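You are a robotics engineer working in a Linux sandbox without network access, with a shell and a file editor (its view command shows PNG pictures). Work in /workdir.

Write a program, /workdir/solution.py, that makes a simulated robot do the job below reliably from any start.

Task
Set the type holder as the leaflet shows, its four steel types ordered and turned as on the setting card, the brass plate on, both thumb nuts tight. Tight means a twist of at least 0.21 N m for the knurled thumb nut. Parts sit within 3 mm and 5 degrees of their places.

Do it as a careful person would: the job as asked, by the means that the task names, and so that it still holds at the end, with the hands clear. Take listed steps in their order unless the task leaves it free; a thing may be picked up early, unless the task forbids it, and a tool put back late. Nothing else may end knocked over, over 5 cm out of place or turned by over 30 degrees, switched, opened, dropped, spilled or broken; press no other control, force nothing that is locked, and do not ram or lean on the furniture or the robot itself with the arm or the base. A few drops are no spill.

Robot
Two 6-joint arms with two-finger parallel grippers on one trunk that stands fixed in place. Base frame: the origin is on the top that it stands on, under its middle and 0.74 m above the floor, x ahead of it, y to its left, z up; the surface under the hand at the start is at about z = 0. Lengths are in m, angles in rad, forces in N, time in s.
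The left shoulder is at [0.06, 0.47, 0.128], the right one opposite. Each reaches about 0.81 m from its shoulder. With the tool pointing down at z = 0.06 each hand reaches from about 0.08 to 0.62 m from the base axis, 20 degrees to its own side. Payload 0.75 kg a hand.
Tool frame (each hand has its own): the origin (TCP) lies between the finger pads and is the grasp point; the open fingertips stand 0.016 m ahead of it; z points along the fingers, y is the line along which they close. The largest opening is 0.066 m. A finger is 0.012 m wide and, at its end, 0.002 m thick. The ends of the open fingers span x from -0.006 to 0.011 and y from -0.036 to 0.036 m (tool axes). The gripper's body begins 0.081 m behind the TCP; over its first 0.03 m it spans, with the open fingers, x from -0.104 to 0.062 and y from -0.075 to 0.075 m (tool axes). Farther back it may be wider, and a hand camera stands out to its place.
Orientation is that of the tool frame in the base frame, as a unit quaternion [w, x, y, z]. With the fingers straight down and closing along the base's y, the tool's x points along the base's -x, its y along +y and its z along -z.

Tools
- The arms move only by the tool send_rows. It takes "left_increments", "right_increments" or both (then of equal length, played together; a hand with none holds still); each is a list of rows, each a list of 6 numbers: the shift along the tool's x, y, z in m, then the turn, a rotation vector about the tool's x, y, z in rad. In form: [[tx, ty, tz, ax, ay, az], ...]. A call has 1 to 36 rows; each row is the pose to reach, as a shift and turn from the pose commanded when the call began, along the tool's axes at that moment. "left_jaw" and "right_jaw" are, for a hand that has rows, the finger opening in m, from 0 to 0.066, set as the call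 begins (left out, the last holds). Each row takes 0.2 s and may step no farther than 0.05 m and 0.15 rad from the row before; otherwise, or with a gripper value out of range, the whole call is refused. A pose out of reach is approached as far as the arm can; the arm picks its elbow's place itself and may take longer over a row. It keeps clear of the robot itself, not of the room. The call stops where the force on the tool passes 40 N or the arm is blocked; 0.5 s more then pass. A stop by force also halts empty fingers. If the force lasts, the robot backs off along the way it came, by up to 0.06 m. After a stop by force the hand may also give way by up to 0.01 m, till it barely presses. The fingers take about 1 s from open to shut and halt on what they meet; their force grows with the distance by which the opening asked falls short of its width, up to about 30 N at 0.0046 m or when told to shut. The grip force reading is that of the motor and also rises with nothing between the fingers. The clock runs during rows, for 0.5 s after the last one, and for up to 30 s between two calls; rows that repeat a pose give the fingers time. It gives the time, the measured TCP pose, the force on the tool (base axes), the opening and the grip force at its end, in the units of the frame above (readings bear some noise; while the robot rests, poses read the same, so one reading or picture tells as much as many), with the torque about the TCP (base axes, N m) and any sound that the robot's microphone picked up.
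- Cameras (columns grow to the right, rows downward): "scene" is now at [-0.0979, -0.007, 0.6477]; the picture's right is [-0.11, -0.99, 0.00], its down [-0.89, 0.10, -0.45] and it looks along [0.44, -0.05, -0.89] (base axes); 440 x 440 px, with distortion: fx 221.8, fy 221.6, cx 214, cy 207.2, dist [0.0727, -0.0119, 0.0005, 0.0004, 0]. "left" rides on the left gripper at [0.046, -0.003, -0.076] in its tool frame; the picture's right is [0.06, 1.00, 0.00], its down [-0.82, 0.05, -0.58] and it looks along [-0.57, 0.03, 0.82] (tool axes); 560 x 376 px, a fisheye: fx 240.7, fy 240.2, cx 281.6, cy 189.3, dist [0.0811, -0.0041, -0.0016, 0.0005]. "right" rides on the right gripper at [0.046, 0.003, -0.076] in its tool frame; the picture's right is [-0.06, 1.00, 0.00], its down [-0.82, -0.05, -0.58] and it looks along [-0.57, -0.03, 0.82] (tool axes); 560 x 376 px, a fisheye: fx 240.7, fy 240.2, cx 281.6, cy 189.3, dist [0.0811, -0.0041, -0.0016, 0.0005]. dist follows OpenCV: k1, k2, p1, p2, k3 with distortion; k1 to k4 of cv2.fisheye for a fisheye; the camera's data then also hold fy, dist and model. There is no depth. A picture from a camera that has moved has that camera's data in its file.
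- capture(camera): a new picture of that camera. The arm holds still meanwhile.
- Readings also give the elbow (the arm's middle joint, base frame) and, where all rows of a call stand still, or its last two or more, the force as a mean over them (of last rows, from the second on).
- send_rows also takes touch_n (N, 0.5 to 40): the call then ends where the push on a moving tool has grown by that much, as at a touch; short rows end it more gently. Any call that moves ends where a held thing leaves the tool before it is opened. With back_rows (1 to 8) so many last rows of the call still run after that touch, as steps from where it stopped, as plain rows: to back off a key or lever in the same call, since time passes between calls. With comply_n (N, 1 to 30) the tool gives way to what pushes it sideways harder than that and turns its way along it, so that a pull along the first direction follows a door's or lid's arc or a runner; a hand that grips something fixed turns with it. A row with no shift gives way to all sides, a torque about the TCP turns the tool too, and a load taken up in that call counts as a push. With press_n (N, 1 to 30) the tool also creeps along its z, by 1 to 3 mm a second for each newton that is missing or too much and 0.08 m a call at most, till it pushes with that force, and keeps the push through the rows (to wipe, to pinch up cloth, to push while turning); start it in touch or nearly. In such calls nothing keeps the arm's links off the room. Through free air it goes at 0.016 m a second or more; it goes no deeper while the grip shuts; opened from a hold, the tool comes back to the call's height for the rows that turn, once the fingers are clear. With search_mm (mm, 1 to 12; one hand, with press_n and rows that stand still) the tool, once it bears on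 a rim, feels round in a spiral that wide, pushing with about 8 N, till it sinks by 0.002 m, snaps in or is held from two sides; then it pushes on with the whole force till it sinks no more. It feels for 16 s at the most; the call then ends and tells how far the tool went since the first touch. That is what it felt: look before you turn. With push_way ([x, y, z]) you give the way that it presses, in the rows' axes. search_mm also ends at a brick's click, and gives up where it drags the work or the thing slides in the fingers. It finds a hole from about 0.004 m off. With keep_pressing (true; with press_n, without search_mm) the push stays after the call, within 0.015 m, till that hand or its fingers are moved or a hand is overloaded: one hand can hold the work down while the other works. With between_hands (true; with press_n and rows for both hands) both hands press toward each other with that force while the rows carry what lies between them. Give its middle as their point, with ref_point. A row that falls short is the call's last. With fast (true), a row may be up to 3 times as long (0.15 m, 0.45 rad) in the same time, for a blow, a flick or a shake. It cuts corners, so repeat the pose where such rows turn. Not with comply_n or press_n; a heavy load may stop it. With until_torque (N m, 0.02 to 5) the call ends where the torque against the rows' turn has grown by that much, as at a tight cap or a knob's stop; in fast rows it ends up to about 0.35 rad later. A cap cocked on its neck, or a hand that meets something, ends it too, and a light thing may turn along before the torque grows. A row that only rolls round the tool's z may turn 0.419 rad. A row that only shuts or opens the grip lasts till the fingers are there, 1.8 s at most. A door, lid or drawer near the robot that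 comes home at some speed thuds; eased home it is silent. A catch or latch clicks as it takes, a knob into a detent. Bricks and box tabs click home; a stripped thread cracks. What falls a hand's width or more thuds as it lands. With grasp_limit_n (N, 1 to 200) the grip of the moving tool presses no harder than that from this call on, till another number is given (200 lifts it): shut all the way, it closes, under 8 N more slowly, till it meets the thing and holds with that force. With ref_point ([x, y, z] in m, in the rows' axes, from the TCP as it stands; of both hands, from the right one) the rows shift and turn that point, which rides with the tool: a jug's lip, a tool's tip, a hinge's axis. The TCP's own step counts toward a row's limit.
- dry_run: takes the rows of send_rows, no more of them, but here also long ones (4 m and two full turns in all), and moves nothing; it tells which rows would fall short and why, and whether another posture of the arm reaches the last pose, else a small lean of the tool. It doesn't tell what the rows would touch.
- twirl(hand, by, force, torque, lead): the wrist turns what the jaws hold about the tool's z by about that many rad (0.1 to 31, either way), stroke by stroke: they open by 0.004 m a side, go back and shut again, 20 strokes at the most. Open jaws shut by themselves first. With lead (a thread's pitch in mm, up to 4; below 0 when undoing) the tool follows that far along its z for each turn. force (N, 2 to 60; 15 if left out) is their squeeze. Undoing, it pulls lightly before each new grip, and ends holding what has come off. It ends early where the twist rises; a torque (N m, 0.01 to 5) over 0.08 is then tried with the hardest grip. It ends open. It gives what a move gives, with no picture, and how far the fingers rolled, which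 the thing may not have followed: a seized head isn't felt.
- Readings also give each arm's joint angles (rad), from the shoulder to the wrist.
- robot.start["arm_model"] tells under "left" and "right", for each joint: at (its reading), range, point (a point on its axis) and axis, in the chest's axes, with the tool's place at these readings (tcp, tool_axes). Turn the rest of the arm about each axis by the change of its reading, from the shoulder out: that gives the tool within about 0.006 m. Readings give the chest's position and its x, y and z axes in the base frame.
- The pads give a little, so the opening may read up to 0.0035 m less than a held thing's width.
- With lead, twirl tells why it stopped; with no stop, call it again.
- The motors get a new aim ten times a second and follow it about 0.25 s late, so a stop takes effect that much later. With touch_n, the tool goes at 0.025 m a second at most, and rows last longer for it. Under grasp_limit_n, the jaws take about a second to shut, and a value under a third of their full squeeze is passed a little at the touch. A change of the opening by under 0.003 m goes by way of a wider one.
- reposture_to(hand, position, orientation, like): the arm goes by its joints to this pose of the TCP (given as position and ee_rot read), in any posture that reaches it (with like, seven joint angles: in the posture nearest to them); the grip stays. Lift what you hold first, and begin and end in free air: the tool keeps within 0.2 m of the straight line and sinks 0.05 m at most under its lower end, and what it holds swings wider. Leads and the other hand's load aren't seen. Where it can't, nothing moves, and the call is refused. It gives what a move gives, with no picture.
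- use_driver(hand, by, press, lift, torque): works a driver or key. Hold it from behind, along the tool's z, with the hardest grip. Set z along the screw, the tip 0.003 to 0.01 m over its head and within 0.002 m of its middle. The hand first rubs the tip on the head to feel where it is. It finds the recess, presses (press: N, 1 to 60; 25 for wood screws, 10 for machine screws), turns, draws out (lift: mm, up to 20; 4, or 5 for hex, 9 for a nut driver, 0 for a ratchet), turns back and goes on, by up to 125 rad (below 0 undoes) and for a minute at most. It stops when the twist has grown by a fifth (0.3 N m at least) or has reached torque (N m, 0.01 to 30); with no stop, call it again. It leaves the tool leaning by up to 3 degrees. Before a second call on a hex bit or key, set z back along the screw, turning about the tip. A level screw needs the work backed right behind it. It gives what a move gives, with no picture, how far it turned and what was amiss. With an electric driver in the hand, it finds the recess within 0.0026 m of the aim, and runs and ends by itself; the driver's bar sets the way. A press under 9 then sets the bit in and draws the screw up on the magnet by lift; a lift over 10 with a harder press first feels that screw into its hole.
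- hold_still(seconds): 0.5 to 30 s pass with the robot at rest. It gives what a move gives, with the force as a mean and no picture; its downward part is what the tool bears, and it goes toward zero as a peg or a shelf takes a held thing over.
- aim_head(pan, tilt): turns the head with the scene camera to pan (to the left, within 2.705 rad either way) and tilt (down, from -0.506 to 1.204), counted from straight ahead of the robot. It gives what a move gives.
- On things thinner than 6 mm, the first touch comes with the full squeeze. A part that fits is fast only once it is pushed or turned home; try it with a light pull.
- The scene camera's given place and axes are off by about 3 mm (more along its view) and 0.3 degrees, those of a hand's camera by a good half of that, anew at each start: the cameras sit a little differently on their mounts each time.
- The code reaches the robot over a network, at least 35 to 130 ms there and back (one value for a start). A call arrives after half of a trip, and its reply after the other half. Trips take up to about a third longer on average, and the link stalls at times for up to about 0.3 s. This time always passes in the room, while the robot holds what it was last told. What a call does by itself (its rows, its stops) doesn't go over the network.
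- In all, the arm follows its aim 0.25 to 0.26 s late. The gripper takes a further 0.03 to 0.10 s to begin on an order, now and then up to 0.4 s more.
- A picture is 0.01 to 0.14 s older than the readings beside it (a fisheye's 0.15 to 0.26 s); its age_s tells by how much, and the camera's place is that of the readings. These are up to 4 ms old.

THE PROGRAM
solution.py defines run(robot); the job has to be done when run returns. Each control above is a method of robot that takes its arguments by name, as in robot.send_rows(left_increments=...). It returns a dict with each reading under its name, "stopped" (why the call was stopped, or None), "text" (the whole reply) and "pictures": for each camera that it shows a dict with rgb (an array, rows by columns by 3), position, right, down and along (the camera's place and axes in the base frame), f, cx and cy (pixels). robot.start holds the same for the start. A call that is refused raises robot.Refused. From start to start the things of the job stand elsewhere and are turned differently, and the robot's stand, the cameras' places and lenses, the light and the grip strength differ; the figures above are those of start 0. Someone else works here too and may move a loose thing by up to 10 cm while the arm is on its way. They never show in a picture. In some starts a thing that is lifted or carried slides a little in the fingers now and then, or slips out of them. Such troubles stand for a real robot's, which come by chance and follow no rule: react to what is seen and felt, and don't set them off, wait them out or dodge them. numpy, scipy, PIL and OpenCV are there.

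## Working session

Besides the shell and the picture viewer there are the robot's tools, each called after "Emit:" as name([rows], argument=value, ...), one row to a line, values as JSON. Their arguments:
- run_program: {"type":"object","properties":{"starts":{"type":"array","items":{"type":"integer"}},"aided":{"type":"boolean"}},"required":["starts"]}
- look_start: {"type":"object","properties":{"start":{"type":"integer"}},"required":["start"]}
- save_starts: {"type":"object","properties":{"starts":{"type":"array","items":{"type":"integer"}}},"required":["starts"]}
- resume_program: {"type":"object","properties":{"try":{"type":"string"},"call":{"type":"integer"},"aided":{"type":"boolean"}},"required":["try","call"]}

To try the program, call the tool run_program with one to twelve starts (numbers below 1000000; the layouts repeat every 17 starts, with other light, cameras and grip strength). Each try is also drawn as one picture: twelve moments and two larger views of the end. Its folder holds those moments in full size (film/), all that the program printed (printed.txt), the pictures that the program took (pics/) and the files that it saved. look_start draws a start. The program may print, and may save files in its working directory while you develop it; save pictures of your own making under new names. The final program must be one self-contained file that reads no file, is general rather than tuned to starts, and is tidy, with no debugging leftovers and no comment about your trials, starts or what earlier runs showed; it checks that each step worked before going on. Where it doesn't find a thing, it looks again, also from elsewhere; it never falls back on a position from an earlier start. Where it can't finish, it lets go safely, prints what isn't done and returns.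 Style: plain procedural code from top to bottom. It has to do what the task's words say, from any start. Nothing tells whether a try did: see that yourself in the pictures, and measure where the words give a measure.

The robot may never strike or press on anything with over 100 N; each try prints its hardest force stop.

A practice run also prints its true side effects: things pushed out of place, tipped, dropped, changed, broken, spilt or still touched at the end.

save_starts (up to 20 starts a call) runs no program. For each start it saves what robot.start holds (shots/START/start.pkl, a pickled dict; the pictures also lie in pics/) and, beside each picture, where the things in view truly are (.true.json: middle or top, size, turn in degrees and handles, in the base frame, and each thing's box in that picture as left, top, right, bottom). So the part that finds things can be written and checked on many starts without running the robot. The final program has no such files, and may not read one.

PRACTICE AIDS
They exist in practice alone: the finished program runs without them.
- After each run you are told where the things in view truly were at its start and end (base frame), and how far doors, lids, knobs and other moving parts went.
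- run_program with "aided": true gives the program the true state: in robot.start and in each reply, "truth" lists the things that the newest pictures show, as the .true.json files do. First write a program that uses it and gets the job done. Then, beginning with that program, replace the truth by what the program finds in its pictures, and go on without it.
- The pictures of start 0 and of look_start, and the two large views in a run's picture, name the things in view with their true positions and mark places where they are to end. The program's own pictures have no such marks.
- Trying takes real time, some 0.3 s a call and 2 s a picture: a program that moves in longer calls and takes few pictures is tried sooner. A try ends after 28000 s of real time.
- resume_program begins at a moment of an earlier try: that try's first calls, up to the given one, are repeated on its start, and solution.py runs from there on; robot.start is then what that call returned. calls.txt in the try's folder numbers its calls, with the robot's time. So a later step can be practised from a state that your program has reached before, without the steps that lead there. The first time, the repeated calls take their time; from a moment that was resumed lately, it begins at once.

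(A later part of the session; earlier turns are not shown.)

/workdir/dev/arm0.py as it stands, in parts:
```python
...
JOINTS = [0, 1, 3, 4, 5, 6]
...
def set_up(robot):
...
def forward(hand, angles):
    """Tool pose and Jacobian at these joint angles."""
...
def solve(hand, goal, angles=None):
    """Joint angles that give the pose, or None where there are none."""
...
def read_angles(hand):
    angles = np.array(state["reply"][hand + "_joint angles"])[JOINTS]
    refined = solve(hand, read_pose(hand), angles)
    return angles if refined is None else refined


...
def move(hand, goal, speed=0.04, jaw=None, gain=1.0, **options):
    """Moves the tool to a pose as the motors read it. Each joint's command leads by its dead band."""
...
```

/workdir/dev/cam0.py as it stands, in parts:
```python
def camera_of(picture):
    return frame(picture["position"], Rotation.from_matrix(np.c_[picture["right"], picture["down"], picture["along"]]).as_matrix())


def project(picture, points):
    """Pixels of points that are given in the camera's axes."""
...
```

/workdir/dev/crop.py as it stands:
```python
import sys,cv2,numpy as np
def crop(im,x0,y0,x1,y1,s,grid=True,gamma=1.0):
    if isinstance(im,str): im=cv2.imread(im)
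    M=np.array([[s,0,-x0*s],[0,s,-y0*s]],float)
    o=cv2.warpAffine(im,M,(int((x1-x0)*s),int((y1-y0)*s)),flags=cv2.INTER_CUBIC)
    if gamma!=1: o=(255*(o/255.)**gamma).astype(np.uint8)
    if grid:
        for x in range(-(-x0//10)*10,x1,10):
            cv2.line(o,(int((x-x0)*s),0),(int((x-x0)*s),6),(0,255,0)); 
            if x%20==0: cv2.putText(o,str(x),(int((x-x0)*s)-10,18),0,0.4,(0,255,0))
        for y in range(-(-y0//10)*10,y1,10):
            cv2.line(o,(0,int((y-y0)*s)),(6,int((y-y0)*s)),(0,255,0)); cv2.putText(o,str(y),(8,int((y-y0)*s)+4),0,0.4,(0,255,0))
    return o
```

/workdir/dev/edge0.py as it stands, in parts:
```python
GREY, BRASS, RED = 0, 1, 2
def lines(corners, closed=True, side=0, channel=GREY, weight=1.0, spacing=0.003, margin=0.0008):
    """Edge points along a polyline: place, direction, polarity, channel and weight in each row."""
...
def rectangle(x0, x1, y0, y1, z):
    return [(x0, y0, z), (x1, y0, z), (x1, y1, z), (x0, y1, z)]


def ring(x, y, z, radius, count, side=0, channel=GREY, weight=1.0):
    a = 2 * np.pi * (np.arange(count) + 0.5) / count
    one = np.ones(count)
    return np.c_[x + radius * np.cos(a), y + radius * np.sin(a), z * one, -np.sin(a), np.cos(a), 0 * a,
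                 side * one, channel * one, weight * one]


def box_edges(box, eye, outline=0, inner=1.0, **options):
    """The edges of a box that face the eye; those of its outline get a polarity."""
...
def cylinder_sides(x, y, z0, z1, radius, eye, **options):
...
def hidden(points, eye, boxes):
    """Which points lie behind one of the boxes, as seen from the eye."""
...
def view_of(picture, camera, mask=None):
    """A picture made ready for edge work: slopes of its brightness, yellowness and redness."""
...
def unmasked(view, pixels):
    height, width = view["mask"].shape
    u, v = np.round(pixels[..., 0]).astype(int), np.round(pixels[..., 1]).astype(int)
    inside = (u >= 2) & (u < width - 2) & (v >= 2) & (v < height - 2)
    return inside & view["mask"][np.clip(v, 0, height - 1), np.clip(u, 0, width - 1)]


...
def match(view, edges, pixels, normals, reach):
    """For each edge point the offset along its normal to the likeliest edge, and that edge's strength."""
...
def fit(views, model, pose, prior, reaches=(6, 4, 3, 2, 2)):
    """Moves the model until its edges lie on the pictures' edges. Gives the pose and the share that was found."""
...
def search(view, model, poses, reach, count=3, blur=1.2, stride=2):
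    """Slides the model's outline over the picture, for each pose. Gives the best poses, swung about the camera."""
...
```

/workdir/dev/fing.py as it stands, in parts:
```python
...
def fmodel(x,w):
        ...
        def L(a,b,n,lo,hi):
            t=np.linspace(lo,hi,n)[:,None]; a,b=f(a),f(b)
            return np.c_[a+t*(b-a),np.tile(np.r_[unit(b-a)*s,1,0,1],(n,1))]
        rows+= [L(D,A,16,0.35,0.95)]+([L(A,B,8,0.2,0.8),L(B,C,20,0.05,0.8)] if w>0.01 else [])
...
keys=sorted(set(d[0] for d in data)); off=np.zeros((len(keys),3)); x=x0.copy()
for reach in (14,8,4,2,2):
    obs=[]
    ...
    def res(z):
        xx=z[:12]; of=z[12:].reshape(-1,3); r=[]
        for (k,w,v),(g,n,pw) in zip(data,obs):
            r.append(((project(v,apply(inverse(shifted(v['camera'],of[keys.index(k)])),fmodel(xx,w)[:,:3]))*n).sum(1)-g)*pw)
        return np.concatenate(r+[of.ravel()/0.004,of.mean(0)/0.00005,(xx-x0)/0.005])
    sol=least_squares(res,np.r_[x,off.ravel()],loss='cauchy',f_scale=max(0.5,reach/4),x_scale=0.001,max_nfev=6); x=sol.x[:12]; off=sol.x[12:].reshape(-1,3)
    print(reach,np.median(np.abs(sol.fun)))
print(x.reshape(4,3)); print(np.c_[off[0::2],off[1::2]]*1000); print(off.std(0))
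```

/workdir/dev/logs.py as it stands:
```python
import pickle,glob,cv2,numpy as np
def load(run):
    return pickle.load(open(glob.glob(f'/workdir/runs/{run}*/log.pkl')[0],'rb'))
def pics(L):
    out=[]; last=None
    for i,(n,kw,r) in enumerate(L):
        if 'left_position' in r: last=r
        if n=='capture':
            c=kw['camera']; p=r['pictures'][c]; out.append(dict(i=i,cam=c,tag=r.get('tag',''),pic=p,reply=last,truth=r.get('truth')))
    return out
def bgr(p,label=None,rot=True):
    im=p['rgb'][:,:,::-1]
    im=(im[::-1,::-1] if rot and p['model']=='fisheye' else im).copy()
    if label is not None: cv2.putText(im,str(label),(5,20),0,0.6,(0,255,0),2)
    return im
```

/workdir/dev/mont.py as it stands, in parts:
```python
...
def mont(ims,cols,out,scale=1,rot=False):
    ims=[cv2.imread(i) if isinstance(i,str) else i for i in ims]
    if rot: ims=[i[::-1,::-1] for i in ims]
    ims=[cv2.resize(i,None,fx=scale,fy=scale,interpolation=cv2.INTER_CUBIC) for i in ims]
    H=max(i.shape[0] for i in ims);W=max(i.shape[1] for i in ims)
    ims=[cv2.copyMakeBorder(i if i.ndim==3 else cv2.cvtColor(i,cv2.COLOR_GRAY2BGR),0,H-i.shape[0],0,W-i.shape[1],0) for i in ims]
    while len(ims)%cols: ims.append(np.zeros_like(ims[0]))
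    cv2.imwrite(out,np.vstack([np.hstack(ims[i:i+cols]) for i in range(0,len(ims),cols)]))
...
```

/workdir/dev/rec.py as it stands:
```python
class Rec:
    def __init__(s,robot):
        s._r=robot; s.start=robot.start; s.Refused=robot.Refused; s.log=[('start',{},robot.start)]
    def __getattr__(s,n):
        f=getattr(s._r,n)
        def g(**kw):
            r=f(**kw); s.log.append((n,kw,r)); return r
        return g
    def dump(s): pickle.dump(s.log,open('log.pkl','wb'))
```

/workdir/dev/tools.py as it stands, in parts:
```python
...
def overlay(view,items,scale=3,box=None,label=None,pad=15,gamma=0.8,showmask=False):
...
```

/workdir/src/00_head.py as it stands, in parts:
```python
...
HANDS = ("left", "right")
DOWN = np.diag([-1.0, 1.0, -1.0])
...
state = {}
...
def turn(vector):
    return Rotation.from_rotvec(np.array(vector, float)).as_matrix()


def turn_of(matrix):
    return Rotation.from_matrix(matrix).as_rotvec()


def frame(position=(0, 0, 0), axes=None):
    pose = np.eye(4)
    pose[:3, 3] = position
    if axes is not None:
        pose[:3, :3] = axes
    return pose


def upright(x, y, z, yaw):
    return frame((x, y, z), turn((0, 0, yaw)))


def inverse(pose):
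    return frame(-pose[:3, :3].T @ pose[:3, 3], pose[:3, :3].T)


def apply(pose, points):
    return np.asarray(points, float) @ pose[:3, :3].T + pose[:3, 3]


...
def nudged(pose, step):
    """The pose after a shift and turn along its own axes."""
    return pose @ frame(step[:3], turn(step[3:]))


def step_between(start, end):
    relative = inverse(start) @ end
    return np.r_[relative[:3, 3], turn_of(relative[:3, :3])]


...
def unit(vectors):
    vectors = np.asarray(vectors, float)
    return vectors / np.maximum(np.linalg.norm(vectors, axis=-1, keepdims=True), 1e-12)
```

```bash
cd /workdir; python3 - <<'EOF'
s=open('dev/fing.py').read()
s=s.replace("np.r_[unit(b-a)*s,1,0,1]","np.r_[unit(b-a)*s,-1,0,1]")
s=s.replace("    sol=least_squares(res,np.r_[x,off.ravel()],loss='cauchy',f_scale=max(0.5,reach/4),x_scale=0.001,max_nfev=6); x=sol.x[:12]; off=sol.x[12:].reshape(-1,3)\n    print(reach,np.median(np.abs(sol.fun)))",
"""    z=np.r_[x,off.ravel()]; r0=res(z); own=np.concatenate([np.full(len(o[0]),keys.index(d[0])) for d,o in zip(data,obs)]); n=len(own)
    J=np.zeros((len(r0),len(z)))
    for k in range(12): dz=np.zeros(len(z)); dz[k]=1e-6; J[:,k]=(res(z+dz)-r0)/1e-6
    for k in range(3):
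        dz=np.zeros(len(z)); dz[12+k::3]=1e-6; d=(res(z+dz)-r0)/1e-6; J[np.arange(n),12+3*own+k]=d[:n]
        J[n+off.size+k,12+k::3]=1/len(keys)/0.00005
    J[n+np.arange(off.size),12+np.arange(off.size)]=1/0.004
    st=np.zeros(len(z))
    for it in range(5):
        w=np.ones(len(r0)); w[:n]=1/(1+((r0+J@st)[:n]/max(0.4,reach/4))**2); st=-np.linalg.solve((J.T*w)@J,(J.T*w)@r0)
    z=z+st; x=z[:12]; off=z[12:].reshape(-1,3); print(reach,np.median(np.abs(res(z)[:n])))""")
s=s.replace("(14,8,4,2,2)","(14,10,8,4,2,2,2)")
open('dev/fing.py','w').write(s)
EOF
time python3 dev/fing.py
```

```text
sign [np.float64(0.9809878931775811), np.float64(0.32878094366020444)]
14 0.19870297922366253
10 0.1780575234046459
8 0.17635602993482175
4 0.17261428323154737
2 0.16265547797731827
2 0.16058208681391356
2 0.16036175273719122
[[ 0.0085  0.0001  0.0168]
 [-0.0017  0.      0.0167]
 [-0.0275  0.0072 -0.054 ]
 [ 0.0184  0.0252 -0.0358]]
[[ 0.2212  0.6947 -0.3099 -1.4608 -0.0328  2.3105]
 [-0.1986 -0.8935 -2.222   0.4578  2.5764 -1.2031]
 [ 1.2714  0.4556  0.7599 -1.0627 -1.7245  1.0813]
 [-2.5031  0.2149  1.8661  2.3409 -0.6202 -2.0921]
 [ 0.0944  0.7655 -1.3299 -0.6324 -0.1728  0.4083]
 [ 0.8417  1.3325  2.0681  1.7518 -0.3326 -2.546 ]
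 [-0.9619  0.2319  0.0783 -1.4679 -0.8987  0.5755]
 [ 0.1922 -1.518  -0.6232 -0.8631 -0.5643 -0.8348]
 [-1.8585 -1.7485  0.6868 -1.0552 -0.5812  0.1609]
 [ 0.7641  2.0576 -0.6516 -0.771  -1.5415  1.1415]
 [-0.8238  0.5336 -0.3284  0.6054  1.2507  0.0478]
 [ 0.6242  1.9248  0.8524  1.1028  0.0287  0.9285]
 [ 0.0395  0.287  -1.197  -0.3032 -0.3387 -2.2298]
 [ 0.3898  1.2456  0.657  -0.4751  0.6735  2.7007]
 [ 0.6126  1.2385  0.6646  0.0274 -3.1654  1.2479]
 [-1.0254 -0.5172  0.6088  1.9776  2.5208 -2.0733]
 [ 1.3282 -0.9176 -0.2143  0.8275  1.802  -1.0128]]
[0.0011 0.0013 0.0013]
real	0m13.117s
user	0m12.770s
sys	0m1.336s
```

```bash
cd /workdir; cat > dev/mod0.py <<'EOF'
FINGER = np.array([(0.0184, 0.0252, -0.0358), (0.0085, 0.0, 0.0168), (-0.0017, 0.0, 0.0167), (-0.0275, 0.0072, -0.054)])
KNUCKLE = np.array([(-0.034, 0.008, -0.07), (0.0, 0.03, -0.08), (0.0211, 0.0239, -0.0714), (0.0259, 0.024, -0.0612),
                    (0.0296, 0.0237, -0.0562), (0.031, 0.0187, -0.0531), (0.030, 0.012, -0.051), (0.019, 0.021, -0.0275)])


def finger_model(opening):
    rows = []
    for side in (1, -1):
        corners = (FINGER + (0, opening / 2, 0)) * (1, side, 1)
        corners[0] += 0.35 * (corners[1] - corners[0])
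        corners[3] += 0.2 * (corners[2] - corners[3])
        rows.append(lines(corners[::side], False, side=-1, spacing=0.002, margin=0.002))
    edges = np.vstack(rows)
    return lambda eye: (edges, [])


def clear_of_fingers(picture, mount, opening):
    """Mask of the pixels that show neither a finger nor the lens's dark rim."""
    height, width = picture["rgb"].shape[:2]
    mask = np.zeros((height, width), np.uint8)
    cv2.circle(mask, (int(picture["cx"]), int(picture["cy"])), int(1.13 * picture["f"]), 1, -1)
    for side in (1, -1):
        corners = (np.vstack([FINGER[1:], KNUCKLE]) + (0, opening / 2, 0)) * (1, side, 1)
        border = project(picture, apply(inverse(mount), lines(corners, margin=0, spacing=0.001)[:, :3]))
        border = np.round(border).astype(np.int32)
        cv2.fillPoly(mask, [border], 0)
        cv2.polylines(mask, [border], True, 0, 6)
    return mask > 0
EOF
cat > dev/lib0.py <<'EOF'
import sys; sys.path.insert(0,'/workdir/dev')
for f in ('src/00_head.py','dev/cam0.py','dev/edge0.py','dev/mod0.py','dev/tools.py'): exec(open('/workdir/'+f).read())
MOUNT={'right':frame([0.0463,0.003,-0.0756],turn([-0.4682,-0.4985,1.5748])),'left':frame([0.0463,-0.003,-0.0756],turn([-0.490,-0.4618,1.460]))}
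def mount_of(pic,w,h):
    v=view_of(pic,MOUNT[h]); pr=lambda T:np.r_[T[:3,3]/0.003,turn_of(T[:3,:3])/0.0001]
    T,sc=fit([v],finger_model(w),np.eye(4),pr,(10,8,5,3,2)); return inverse(T)@MOUNT[h]
def hand_views(run):
    L=load(run); P=pics(L); st=L[0][2]; m={h:mount_of(st['pictures'][h],st[h+'_grip_width'],h) for h in HANDS}
    out=[]
    for p in P:
        h=p['cam']
        if h=='scene': continue
        tool=camera_of(p['pic'])@inverse(MOUNT[h])
        v=view_of(p['pic'],tool@m[h],clear_of_fingers(p['pic'],m[h],p['reply'][h+'_grip_width'])); v.update(tag=p['tag'],i=p['i'],hand=h,tool=tool,reply=p['reply'],run=run); out.append(v)
    return out
H0=dict(bx=.041,by=.125,bz=.008,kx=.024,ky=.1,kz=.04,px=.018,py0=.07,py1=.1,pz=.048,sy=.085,sr=.003,sz=.068,pitch=.026,pw=.0105,scx=.032,scy=.116,scr=.005,scr2=.002,scz=.009,
        rx0=-.038,rx1=-.025,ry0=.06,ry1=.092,rz0=.012,rz1=.036,ly0=-.05,ly1=.025,lz0=.017,lz1=.033)
def holder_m(d):
    g=type('o',(),d)
    base=(-g.bx,g.bx,-g.by,g.by,0,g.bz); block=(-g.kx,g.kx,-g.ky,g.ky,g.bz,g.kz)
    pads=[(-g.px,g.px,g.py0,g.py1,g.kz,g.pz),(-g.px,g.px,-g.py1,-g.py0,g.kz,g.pz)]
    def m(eye):
        rows=[box_edges(base,eye,-1,0,spacing=.0051),box_edges(block,eye,0,1,spacing=.0051,weight=.5)]+[box_edges(p,eye,weight=.4,spacing=.0051) for p in pads]
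        for k in (-1.5,-.5,.5,1.5): rows.append(lines(rectangle(-g.pw,g.pw,k*g.pitch-g.pw,k*g.pitch+g.pw,g.kz),weight=.5,spacing=.0051))
        for s in (-1,1):
            rows.append(cylinder_sides(0,s*g.sy,g.pz,g.sz,g.sr,eye,weight=.4,spacing=.0051)); rows.append(ring(0,s*g.sy,g.sz,g.sr,8,weight=.3))
            for t in (-1,1): rows+=[ring(t*g.scx,s*g.scy,g.scz,g.scr,8,1),ring(t*g.scx,s*g.scy,g.scz,g.scr2,6,-1)]
        rows.append(lines(rectangle(g.rx0,g.rx1,g.ry0,g.ry1,g.bz+1e-4),side=1,channel=RED,spacing=.0041))
        x=-g.kx-1e-4
        rows.append(lines([(x,g.ry1,g.rz0),(x,g.ry0,g.rz0),(x,g.ry0,g.rz1),(x,g.ry1,g.rz1)],side=1,channel=RED,spacing=.0041))
        rows.append(lines([(x,g.ly1,g.lz0),(x,g.ly0,g.lz0),(x,g.ly0,g.lz1),(x,g.ly1,g.lz1)],side=1,spacing=.0051))
        return np.vstack(rows),[base,block]+pads
    return m
def near(pose,pos,rot):
    return lambda T:step_between(pose,T)/np.r_[np.ones(3)*pos,np.ones(3)*rot]
EOF
cat > dev/h1.py <<'EOF'
exec(open('/workdir/dev/lib0.py').read())
import time
V=[v for v in hand_views('005_start0') if v['tag']=='holder']
m=holder_m(H0); H=upright(.25,-.03,0,0); ims=[]
for v in V[:11:2]+V[11:22:2]:
    t=time.time()
    c=search(v,m,[H@upright(0,0,z,a) for z in (-.008,0,.008) for a in (-.06,-.03,0,.03,.06)],30,2)
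    T,s=max((fit([v],m,T,near(H,.02,.08),(8,6,4,3,2)) for _,T in c),key=lambda r:r[1])
    print(v['i'],round(c[0][0],2),round(s,2),step_between(H,T),round(time.time()-t,2))
    ims.append(overlay(v,[(m,T)],1.15,'all',v['i'],showmask=True))
mont(ims,3,'/workdir/v/a.png')
EOF
python3 dev/h1.py
```

```text
5 0.59 0.45 [-0.0155  0.0053  0.0029  0.0397  0.0994 -0.0379] 1.69
9 0.47 0.43 [-0.0073 -0.0037  0.0024  0.019   0.1253 -0.0528] 1.62
13 0.53 0.59 [-0.0092 -0.0005  0.0077  0.0172 -0.0008 -0.0464] 1.64
17 0.57 0.58 [-0.0134  0.0046  0.0114  0.011   0.0055 -0.0465] 1.67
21 0.57 0.65 [-0.0063  0.0043  0.0046  0.0448 -0.0127 -0.0553] 1.7
27 0.53 0.6 [-0.0101  0.0009  0.0087  0.0451  0.0643 -0.0605] 1.69
83 0.56 0.42 [ 0.0003 -0.0018 -0.0007  0.0256  0.0156  0.0774] 1.69
87 0.48 0.45 [ 0.0046  0.0062 -0.0031  0.0248  0.0604  0.0604] 1.53
91 0.57 0.59 [ 0.0004  0.0066  0.003   0.0332 -0.0572  0.0347] 1.59
95 0.58 0.57 [ 0.0026  0.0064  0.0046  0.0373 -0.0633  0.0585] 1.65
99 0.59 0.62 [ 0.0058  0.0005 -0.0047  0.0078 -0.0704  0.0628] 1.4
105 0.55 0.57 [ 0.0024  0.0022  0.0042 -0.0069 -0.0227  0.0662] 1.3
```

View /workdir/v/a.png

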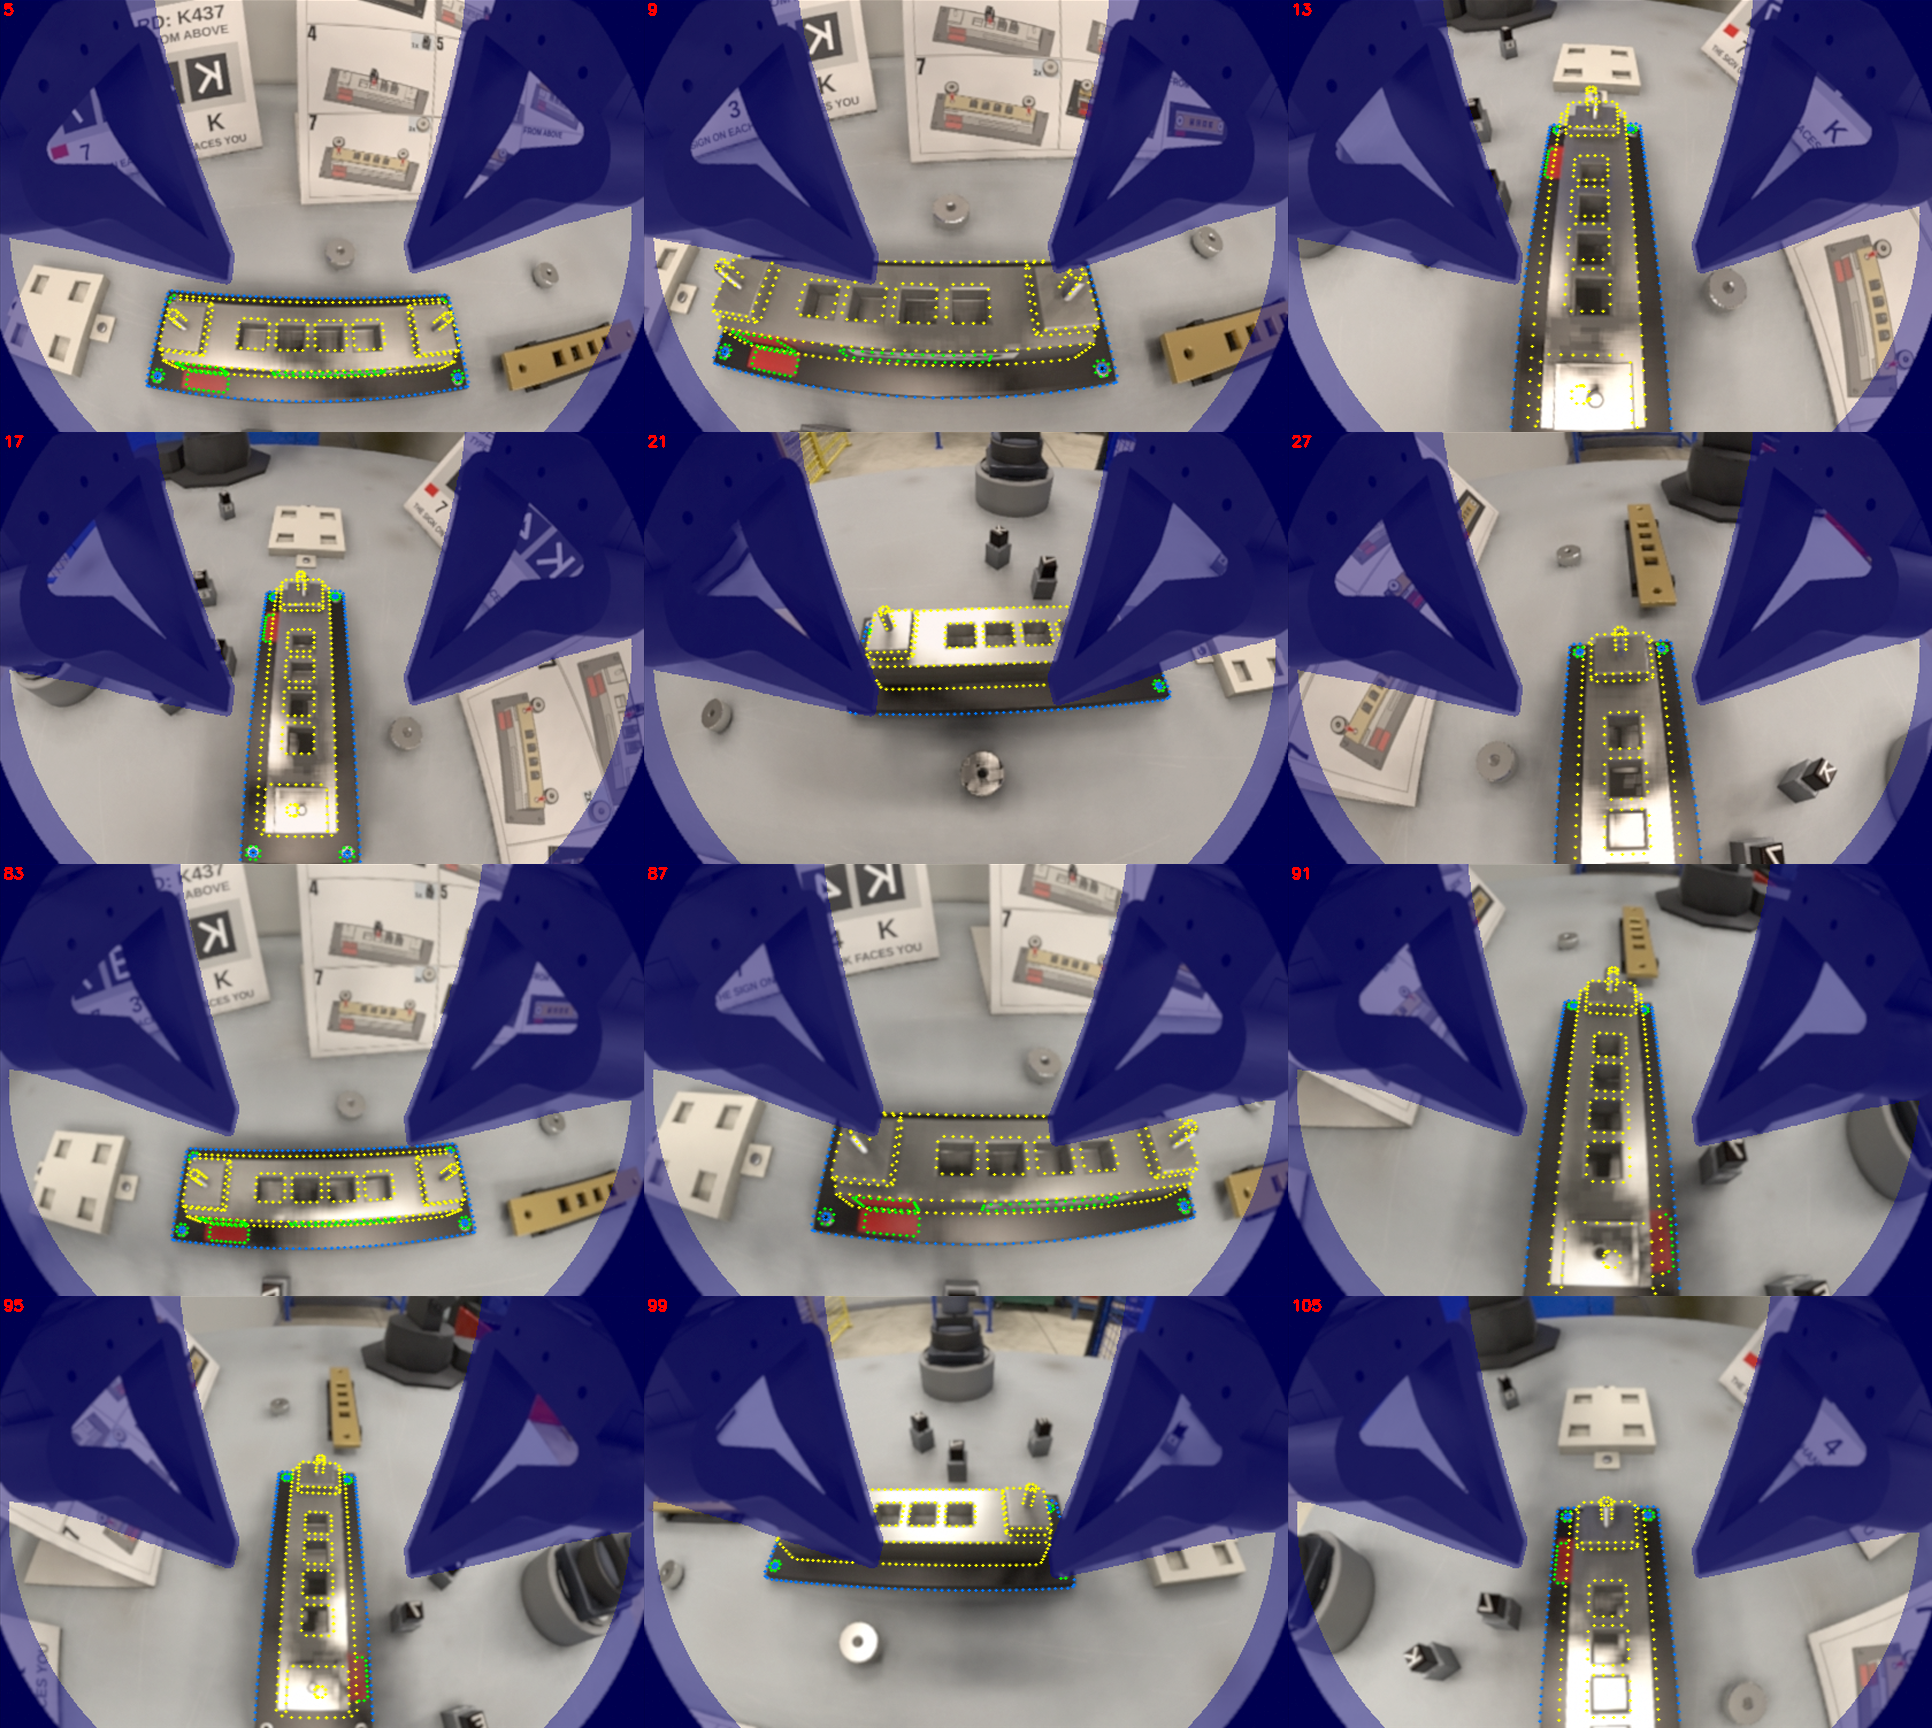

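```bash
cd /workdir; cat > dev/param.py <<'EOF'
def param_fit(make,d,items,free,reaches,verbose=True,sig=0.003):
    # items: list of [views, pose, prior]
    d=dict(d); d0=dict(d)
    for reach in reaches:
        m=make(d); ms=[make(dict(d,**{k:d[k]+1e-6})) for k in free]; n=len(free); blocks=[]
        for it in items:
            views,pose,prior=it; R=[];JP=[];JD=[];W=[]
            for v in views:
                loc=inverse(v['camera'])@pose; eye=inverse(loc)[:3,3]; e,b=m(eye)
                px=project(v,apply(loc,e[:,:3])); nr=unit(project(v,apply(loc,e[:,:3]+1e-4*e[:,3:6]))-px)[:,::-1]*(1,-1)
                k=~hidden(e[:,:3],eye,b)&unmasked(v,px)
                if not k.any(): continue
                o,pw=match(v,e[k],px[k],nr[k],reach); R.append(-o); W.append(pw*e[k,8])
                f=lambda L,ee:((project(v,apply(L,ee[k,:3]))-px[k])*nr[k]).sum(1) if len(ee)==len(e) else np.zeros(k.sum())
                JP.append(np.array([f(nudged(loc,1e-6*np.eye(6)[j]),e) for j in range(6)]).T/1e-6)
                JD.append(np.array([f(loc,mm(eye)[0]) for mm in ms]).T/1e-6)
            pr=prior(pose); PJ=np.array([prior(nudged(pose,1e-6*np.eye(6)[j]))-pr for j in range(6)]).T/1e-6
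            blocks.append((np.concatenate(R),np.vstack(JP),np.vstack(JD),np.concatenate(W),pr,PJ))
        sd=np.zeros(n); sp=np.zeros((len(items),6))
        for sc in (.6,.4,.3,.3):
            A=np.eye(n)/sig**2; bb=np.array([d[k]-d0[k] for k in free])/sig**2; st=[]
            for i,(r,jp,jd,w,pr,PJ) in enumerate(blocks):
                w=w/(1+((r+jp@sp[i]+jd@sd)/(sc*reach))**2)**2
                Hp=(jp.T*w)@jp+PJ.T@PJ; Hx=(jp.T*w)@jd; gp=(jp.T*w)@r+PJ.T@pr; Hi=np.linalg.inv(Hp)
                A+=(jd.T*w)@jd-Hx.T@Hi@Hx; bb+=(jd.T*w)@r-Hx.T@Hi@gp; st.append((Hi,Hx,gp))
            sd=-np.linalg.solve(A,bb); sp=np.array([-Hi@(gp+Hx@sd) for Hi,Hx,gp in st])
        for k,s in zip(free,sd): d[k]+=s
        for it,s in zip(items,sp): it[1]=nudged(it[1],s)
        if verbose: print(reach,'score',round(np.mean([(w*np.exp(-(r+jp@s+jd@sd)**2)).sum()/w.sum() for (r,jp,jd,w,_,_),s in zip(blocks,sp)]),3))
    print({k:round(float(v)*1000,2) for k,v in d.items()})
    return d
EOF
cat > dev/h2.py <<'EOF'
exec(open('/workdir/dev/lib0.py').read()); exec(open('/workdir/dev/param.py').read())
items=[]; m=holder_m(H0)
for run,H in (('005_start0',upright(.25,-.03,0,0)),('005_start4',upright(.3,.07,0,0))):
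  for v in hand_views(run):
    if v['tag']!='holder' and not (run=='005_start0' and v['i'] in (31,37,39)): continue
    c=search(v,m,[H@upright(0,0,z,a) for z in (-.008,0,.008) for a in (-.06,-.03,0,.03,.06)],30,2)
    T,s=max((fit([v],m,T,near(H,.01,.02),(8,6,4,3,2)) for _,T in c),key=lambda r:r[1])
    for k in list(v):
        if isinstance(k,tuple): del v[k]
    items.append([[v],T,near(H,.02,.03)])
d=param_fit(holder_m,H0,items,[k for k in H0 if k not in('by',)],(8,8,6,6,5,4,4,3,3,2,2,2),sig=0.005)
pickle.dump((d,[(it[0][0]['run'],it[0][0]['i'],it[1]) for it in items]),open('/workdir/v/holder.pkl','wb'))
m=holder_m(d)
mont([overlay(it[0][0],[(m,it[1])],2.6,(100,5,450,200) if k<2 else (100,130,450,325),it[0][0]['i']) for k,it in enumerate([items[2],items[4],items[8],items[13]])],2,'/workdir/v/a.png')
EOF
time python3 dev/h2.py
```

```text
8 score 0.722
8 score 0.788
6 score 0.809
6 score 0.814
5 score 0.82
4 score 0.828
4 score 0.828
3 score 0.836
3 score 0.836
2 score 0.853
2 score 0.854
2 score 0.854
{'bx': 41.85, 'by': 125.0, 'bz': 10.16, 'kx': 22.3, 'ky': 100.22, 'kz': 39.86, 'px': 15.97, 'py0': 71.61, 'py1': 99.5, 'pz': 49.85, 'sy': 86.1, 'sr': 2.52, 'sz': 69.5, 'pitch': 26.08, 'pw': 9.72, 'scx': 33.24, 'scy': 116.56, 'scr': 4.54, 'scr2': 1.7, 'scz': 11.87, 'rx0': -38.55, 'rx1': -24.53, 'ry0': 60.29, 'ry1': 96.07, 'rz0': 13.93, 'rz1': 37.35, 'ly0': -50.46, 'ly1': 22.91, 'lz0': 16.52, 'lz1': 32.9}
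real	4m15.173s
user	4m9.692s
sys	0m3.901s
```

View /workdir/v/a.png

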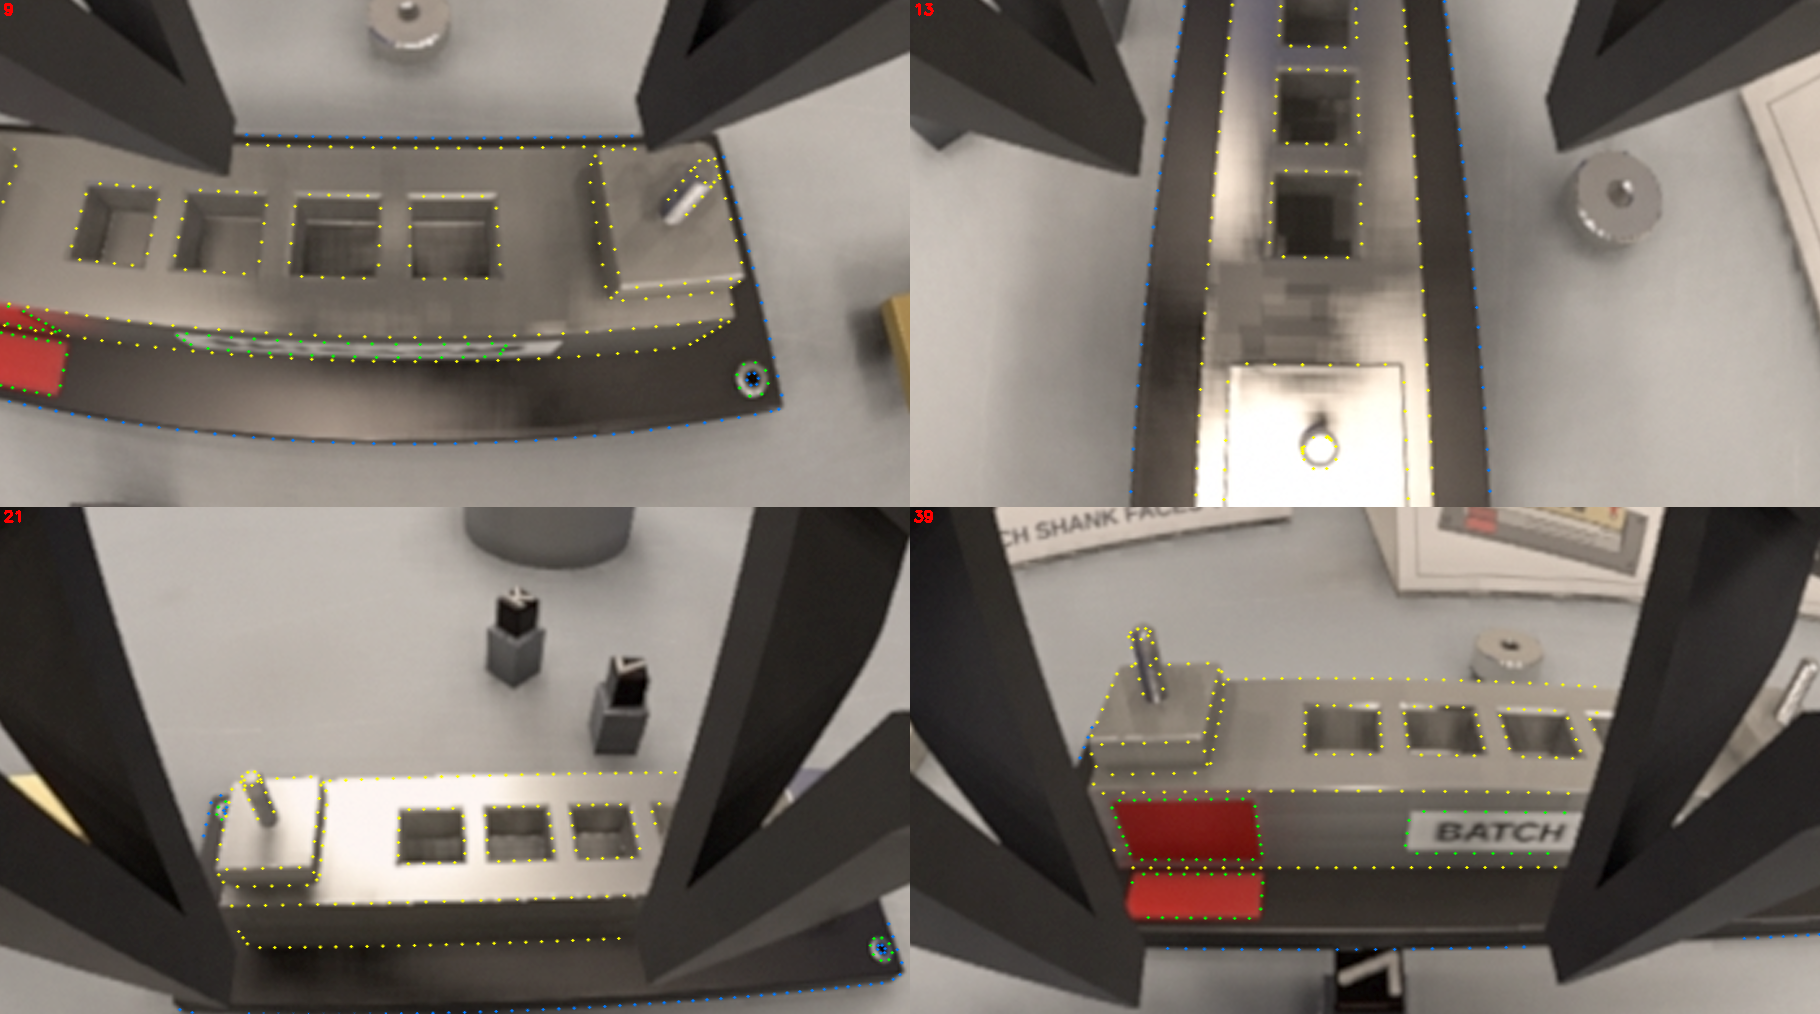

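```bash
cd /workdir; cat > dev/k1.py <<'EOF'
exec(open('/workdir/dev/lib0.py').read()); exec(open('/workdir/dev/arm0.py').read())
d,fits=pickle.load(open('/workdir/v/holder.pkl','rb'))
for run,H in (('005_start0',upright(.25,-.03,0,0)),('005_start4',upright(.3,.07,0,0))):
    L=load(run); set_up(type('r',(),{'start':L[0][2]})); P={p['i']:p for p in pics(L)}
    for r,i,T in fits:
        if r!=run: continue
        p=P[i]; h=p['cam']; tool=camera_of(p['pic'])@inverse(MOUNT[h]); true=H@inverse(T)@tool
        q=np.array(p['reply'][h+'_joint angles'])[JOINTS]; q=solve(h,tool,q); qt=solve(h,true,q)
        print(i,h[0],'q',q.round(1),'dp',((true[:3,3]-tool[:3,3])*1000).round(1),'rb',np.degrees(turn_of(true[:3,:3]@tool[:3,:3].T)).round(1),'rt',np.degrees(turn_of(tool[:3,:3].T@true[:3,:3])).round(1),'dq',((qt-q)*1000).round(0))
EOF
python3 dev/k1.py
```

```text
5 r q [1.2 0.4 1.2 0.  1.5 1.2] dp [ 3.4 -0.8  1.1] rb [-1.8 -4.6  2.4] rt [ 1.8 -4.7 -2.3] dq [ 29.  -1.   1. -87.  -3.  -9.]
7 r q [ 1.3  0.4  1.4 -0.   1.4  1.3] dp [6.9 6.  2.2] rb [-1.6 -3.8  2.7] rt [ 1.6 -3.8 -2.7] dq [ 20.  30. -53. -72.  30. -14.]
9 r q [1.1 0.3 1.5 0.  1.3 1.1] dp [0.2 8.3 1. ] rb [-1.9 -4.5  3. ] rt [ 1.9 -4.5 -3. ] dq [ 46.  21. -34. -90.  12.  19.]
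11 r q [1.1 0.4 1.5 0.  1.3 0.3] dp [ 3.6  4.6 -0.6] rb [-1.7 -4.5  2.8] rt [ 4.4 -2.  -2.8] dq [ 34.  15. -19. -89.  -0.  12.]
13 r q [ 1.1  0.3  1.5 -0.   1.3 -0.4] dp [ 4.3  4.  -0.9] rb [-1.4 -3.9  2.6] rt [ 3.9  1.4 -2.6] dq [ 27.  14. -16. -76.  -4.   5.]
15 r q [ 1.   0.1  1.8  0.   1.2 -0.5] dp [ 6.9  8.2 -0.2] rb [-1.7 -3.9  3.6] rt [ 3.9  1.7 -3.6] dq [ 34.  27. -32. -78.  -3.  -1.]
17 r q [ 1.1  0.3  1.4 -0.   1.5 -0.4] dp [ 4.9 -2.2 -2.8] rb [-1.2 -4.1  2.6] rt [ 4.2  1.2 -2.6] dq [ 21.  -7.  22. -75. -27. -13.]
19 r q [ 1.1  0.3  1.5 -0.   1.3 -2. ] dp [6.  3.8 0. ] rb [-1.3 -3.2  2.5] rt [-1.2  3.2 -2.5] dq [ 18.  17. -25. -62.   4. -11.]
21 r q [ 1.   0.4  1.3 -0.   1.4 -2.1] dp [ 2.8  2.7 -1.2] rb [-1.8 -3.4  2.8] rt [-1.8  3.4 -2.8] dq [ 26.  11. -12. -68.  -3. -10.]
23 r q [ 1.1  0.3  1.5 -0.   1.3 -3. ] dp [ 6.8  4.4 -1.1] rb [-1.7 -3.2  2.3] rt [-3.6  0.5 -2.3] dq [ 19.  26. -34. -66.  12.  -6.]
27 r q [1.1 0.3 1.5 0.  1.3 2.7] dp [ 5.4  4.8 -0.6] rb [-2.  -3.6  3.5] rt [-3.6 -2.  -3.5] dq [ 26.  26. -36. -74.  16. -18.]
31 r q [ 1.4  0.4  1.6 -0.   1.2  0.7] dp [3.1 5.5 3.4] rb [-0.6 -3.   2.8] rt [ 2.4 -2.  -2.7] dq [ 19.  15. -34. -58.  21.  -8.]
37 r q [1.3 0.5 1.2 0.  1.5 1.3] dp [1.6 2.8 0. ] rb [-0.9 -3.7  2.5] rt [ 0.9 -3.7 -2.5] dq [ 25.  11. -18. -67.   6. -12.]
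39 r q [ 1.3  0.5  1.3 -0.   1.3  1.4] dp [3.2 5.  3.8] rb [-0.8 -2.7  3.4] rt [ 0.8 -2.7 -3.4] dq [ 16.  17. -42. -51.  27. -29.]
83 l q [ 1.2  0.7  0.7 -0.   1.8  1.2] dp [-0.7  3.8  3.9] rb [-0.9 -0.3 -4.1] rt [ 0.9 -0.3  4. ] dq [ -2. -45.  68.   1. -41. -72.]
85 l q [ 1.3  0.6  1.  -0.   1.5  1.3] dp [ 0.1 -2.2  3.6] rb [-0.6  0.5 -3.4] rt [0.6 0.5 3.4] dq [ -3.   2. -16.  11.   7. -64.]
87 l q [1.2 0.5 1.2 0.  1.4 1.2] dp [-4.2 -4.5  4.2] rb [-1.  -0.4 -3.4] rt [ 1.  -0.4  3.4] dq [ 11.  -7.  -2.   0.  -9. -49.]
89 l q [1.2 0.5 1.2 0.  1.4 0.4] dp [-1.  -1.4  1.5] rb [-1.  -0.7 -2.1] rt [ 0.2 -1.2  2.1] dq [  5. -13.  16.  -4. -24. -31.]
91 l q [ 1.2  0.5  1.2  0.   1.4 -0.4] dp [ 0.7 -0.4  1.4] rb [-1.4 -0.  -2. ] rt [-0.  -1.3  2. ] dq [ -5. -15.  20.   9. -27. -42.]
93 l q [ 1.1  0.2  1.6 -0.   1.3 -0.5] dp [ 0.8 -5.7  1.2] rb [-1.2  0.1 -3.4] rt [ 0.1 -1.2  3.4] dq [ -1.   5. -11.  12. -12. -64.]
95 l q [ 1.2  0.5  1.1 -0.   1.6 -0.4] dp [-0.1  1.5  1. ] rb [-1.5  0.2 -3.4] rt [ 0.2 -1.5  3.4] dq [ -6. -25.  38.  13. -35. -65.]
97 l q [ 1.2  0.5  1.2  0.   1.4 -2. ] dp [ 1.2 -0.5  2.5] rb [-1.   0.6 -2.4] rt [-1.1 -0.7  2.4] dq [ -9.  -7.   3.  19.  -8. -54.]
99 l q [ 1.1  0.6  1.  -0.   1.5 -2.1] dp [-1.4 -1.3  2.7] rb [-1.2  0.1 -3.3] rt [-1.2 -0.1  3.3] dq [ -1. -13.  14.  12. -18. -60.]
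101 l q [ 1.2  0.5  1.2  0.   1.4 -2.9] dp [ 3.  -1.3  1.3] rb [-0.9  1.  -2.3] rt [-1.3  0.1  2.3] dq [-13.   4. -10.  22.   0. -56.]
105 l q [ 1.2  0.5  1.2 -0.   1.4  2.8] dp [ 0.8 -2.1  1.8] rb [-0.4  0.3 -3.8] rt [-0.2  0.5  3.8] dq [ -3.   3. -11.   7.   2. -70.]
5 r q [ 1.2  1.   0.3 -0.   1.8  1.2] dp [ 6.  -7.3 -0.1] rb [-0.2  3.4 -0.1] rt [ 0.1  3.4 -0. ] dq [-33.  -4.  10.  56.  18. -18.]
7 r q [1.1 0.8 0.8 0.  1.6 1.1] dp [ 4.3 -5.4  2.3] rb [ 0.4  3.1 -1.2] rt [-0.3  3.1  1.2] dq [-30.   5. -15.  51.  30.  -8.]
9 r q [1.1 0.8 0.8 0.  1.6 0.3] dp [ 4.9 -7.7  0.1] rb [ 0.6  3.5 -1.5] rt [-2.9  2.   1.6] dq [-35.  -8.  16.  59.  11.  -8.]
11 r q [ 1.1  0.8  0.8  0.   1.6 -0.5] dp [ 5.5 -7.3  0.7] rb [ 0.4  4.1 -1.6] rt [-4.1 -0.5  1.5] dq [-39.   4.  -8.  67.  29. -10.]
13 r q [ 1.   0.4  1.3  0.   1.4 -0.5] dp [ 4.1 -4.7  1.5] rb [ 0.7  4.  -2. ] rt [-4.  -0.7  2. ] dq [-40.  11. -20.  66.  37. -16.]
15 r q [ 1.1  0.8  0.5 -0.   1.8 -0.4] dp [ 5.6 -9.3 -0.4] rb [ 0.4  4.1 -0.3] rt [-4.1 -0.4  0.3] dq [-41. -11.  24.  69.  14. -18.]
17 r q [ 1.1  0.8  0.7 -0.   1.7 -2. ] dp [ 6.2 -7.8  0.8] rb [-0.2  4.2 -1.4] rt [-0.2 -4.2  1.4] dq [-39.  21. -41.  64.  56.  -7.]
19 r q [ 1.1  0.8  0.7  0.   1.6 -3. ] dp [ 7.  -8.   0.1] rb [ 0.3  4.1 -1.2] rt [ 3.4 -2.2  1.2] dq [-41.  10. -17.  65.  36. -14.]
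23 r q [ 1.1  0.8  0.7 -0.   1.6  2.7] dp [ 6.2 -6.9  0.4] rb [-0.7  3.6 -0.4] rt [ 3.6 -0.7  0.4] dq [-33.  32. -61.  50.  68. -21.]
72 l q [ 1.   0.4  1.2 -0.   1.5  1. ] dp [-0.1  4.5  6.5] rb [ 0.4 -2.8  0.8] rt [-0.4 -2.7 -0.9] dq [ 14. -30.  26. -45. -14.  31.]
74 l q [ 1.1  0.3  1.5 -0.   1.3  1.1] dp [10.5 -3.4 10. ] rb [ 0.3 -2.   1.1] rt [-0.3 -2.  -1.1] dq [ -3.  11. -50. -35.  30.  23.]
76 l q [1.  0.3 1.6 0.  1.2 1. ] dp [-3.7 -6.8  5.8] rb [ 0.5 -2.4  0.5] rt [-0.5 -2.4 -0.4] dq [ 34.  -3. -14. -42.   4.  55.]
78 l q [1.  0.3 1.6 0.  1.3 0.2] dp [ 1.6 -1.7  3.1] rb [ 0.4 -2.9  1.4] rt [-2.4 -1.7 -1.4] dq [ 21.  -9.   3. -49. -14.  60.]
80 l q [ 1.   0.3  1.6 -0.   1.2 -0.6] dp [ 3.6 -1.4  3.6] rb [ 0.4 -2.   1.9] rt [-2.1  0.4 -1.9] dq [ 10.  -2.  -9. -36.  -3.  55.]
82 l q [ 0.8  0.1  1.9  0.   1.2 -0.7] dp [ 5.  -6.2  2. ] rb [ 0.8 -2.   0.5] rt [-2.   0.8 -0.5] dq [ 20.  14. -25. -39.  -2.  43.]
84 l q [ 1.   0.3  1.5  0.   1.4 -0.6] dp [4.1 5.7 0.2] rb [ 0.3 -2.2  1.3] rt [-2.2  0.2 -1.3] dq [  1. -20.  29. -35. -26.  29.]
86 l q [ 1.   0.3  1.5 -0.   1.3 -2.2] dp [ 5.1 -0.9  4. ] rb [ 0.3 -1.9  2. ] rt [ 0.3  1.9 -2. ] dq [  6.  -0. -13. -32.   1.  48.]
88 l q [ 0.9  0.4  1.3  0.   1.4 -2.3] dp [-0.9 -1.7  3.3] rb [ 0.9 -2.2  0.9] rt [ 0.9  2.2 -0.9] dq [ 21.  -7.   1. -41.  -5.  45.]
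91 l q [ 1.   0.3  1.6 -0.   1.3  2.6] dp [ 4.5 -1.6  3.3] rb [ 0.6 -2.  -0.1] rt [ 2.  -0.6  0.2] dq [ 10.   3. -15. -37.   2.  17.]
```

```bash
cd /workdir; cat > dev/ex2.py <<'EOF'
import pickle, time
def tool(x,y,z,yaw=0,lean=(0,0,0)):
    return frame((x,y,z),turn(lean)@turn((0,0,yaw))@DOWN)
def snap(c,tag):
    r=state['robot'].capture(camera=c); r['tag']=tag
def run(robot):
    robot=Rec(robot); set_up(robot)
    try: body(robot)
    finally: robot.dump()
def body(robot):
    move('left',tool(0.2,0.47,0.3)); move('right',tool(0.2,-0.47,0.3)); snap('scene','all')
    tr=robot.log[-1][2]['truth']; tr=tr['things'] if isinstance(tr,dict) else tr
    P=[t['centre'] for t in tr if 'plate' in t['name']][0]
    hx,hy=P[0]+0.037,P[1]+0.26
    h,s=('right',-1) if hy<0.03 else ('left',1)
    move(h,tool(hx,hy+0.07*s,0.2,-s*np.pi/2)); move(h,tool(hx,hy+0.07*s,0.125,-s*np.pi/2)); snap(h,'j-1')
    q=read_angles(h)+state['lead'][h]
    for j in range(6):
        for d in [-5,1,1,1,1,1,1,1,1,-1,-1,-1,-1,-1,-1,3]:
            q2=q.copy(); q2[j]+=d*(0.008 if j in (0,3) else 0.011)
            st=step_between(forward(h,q)[0],forward(h,q2)[0]); q=q2
            state['reply']=robot.send_rows(**{h+'_increments':[st.tolist()]}); snap(h,'j%d'%j)
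    rng=np.random.default_rng(1)
    T=tool(hx,hy+0.07*s,0.125,-s*np.pi/2)
    for i in range(24):
        move(h,nudged(T,np.r_[rng.normal(size=3)*0.005,rng.normal(size=3)*0.02])); snap(h,'rand')
EOF
cat src/00_head.py dev/arm0.py dev/rec.py dev/ex2.py > solution.py
```

```text
(no output)
```

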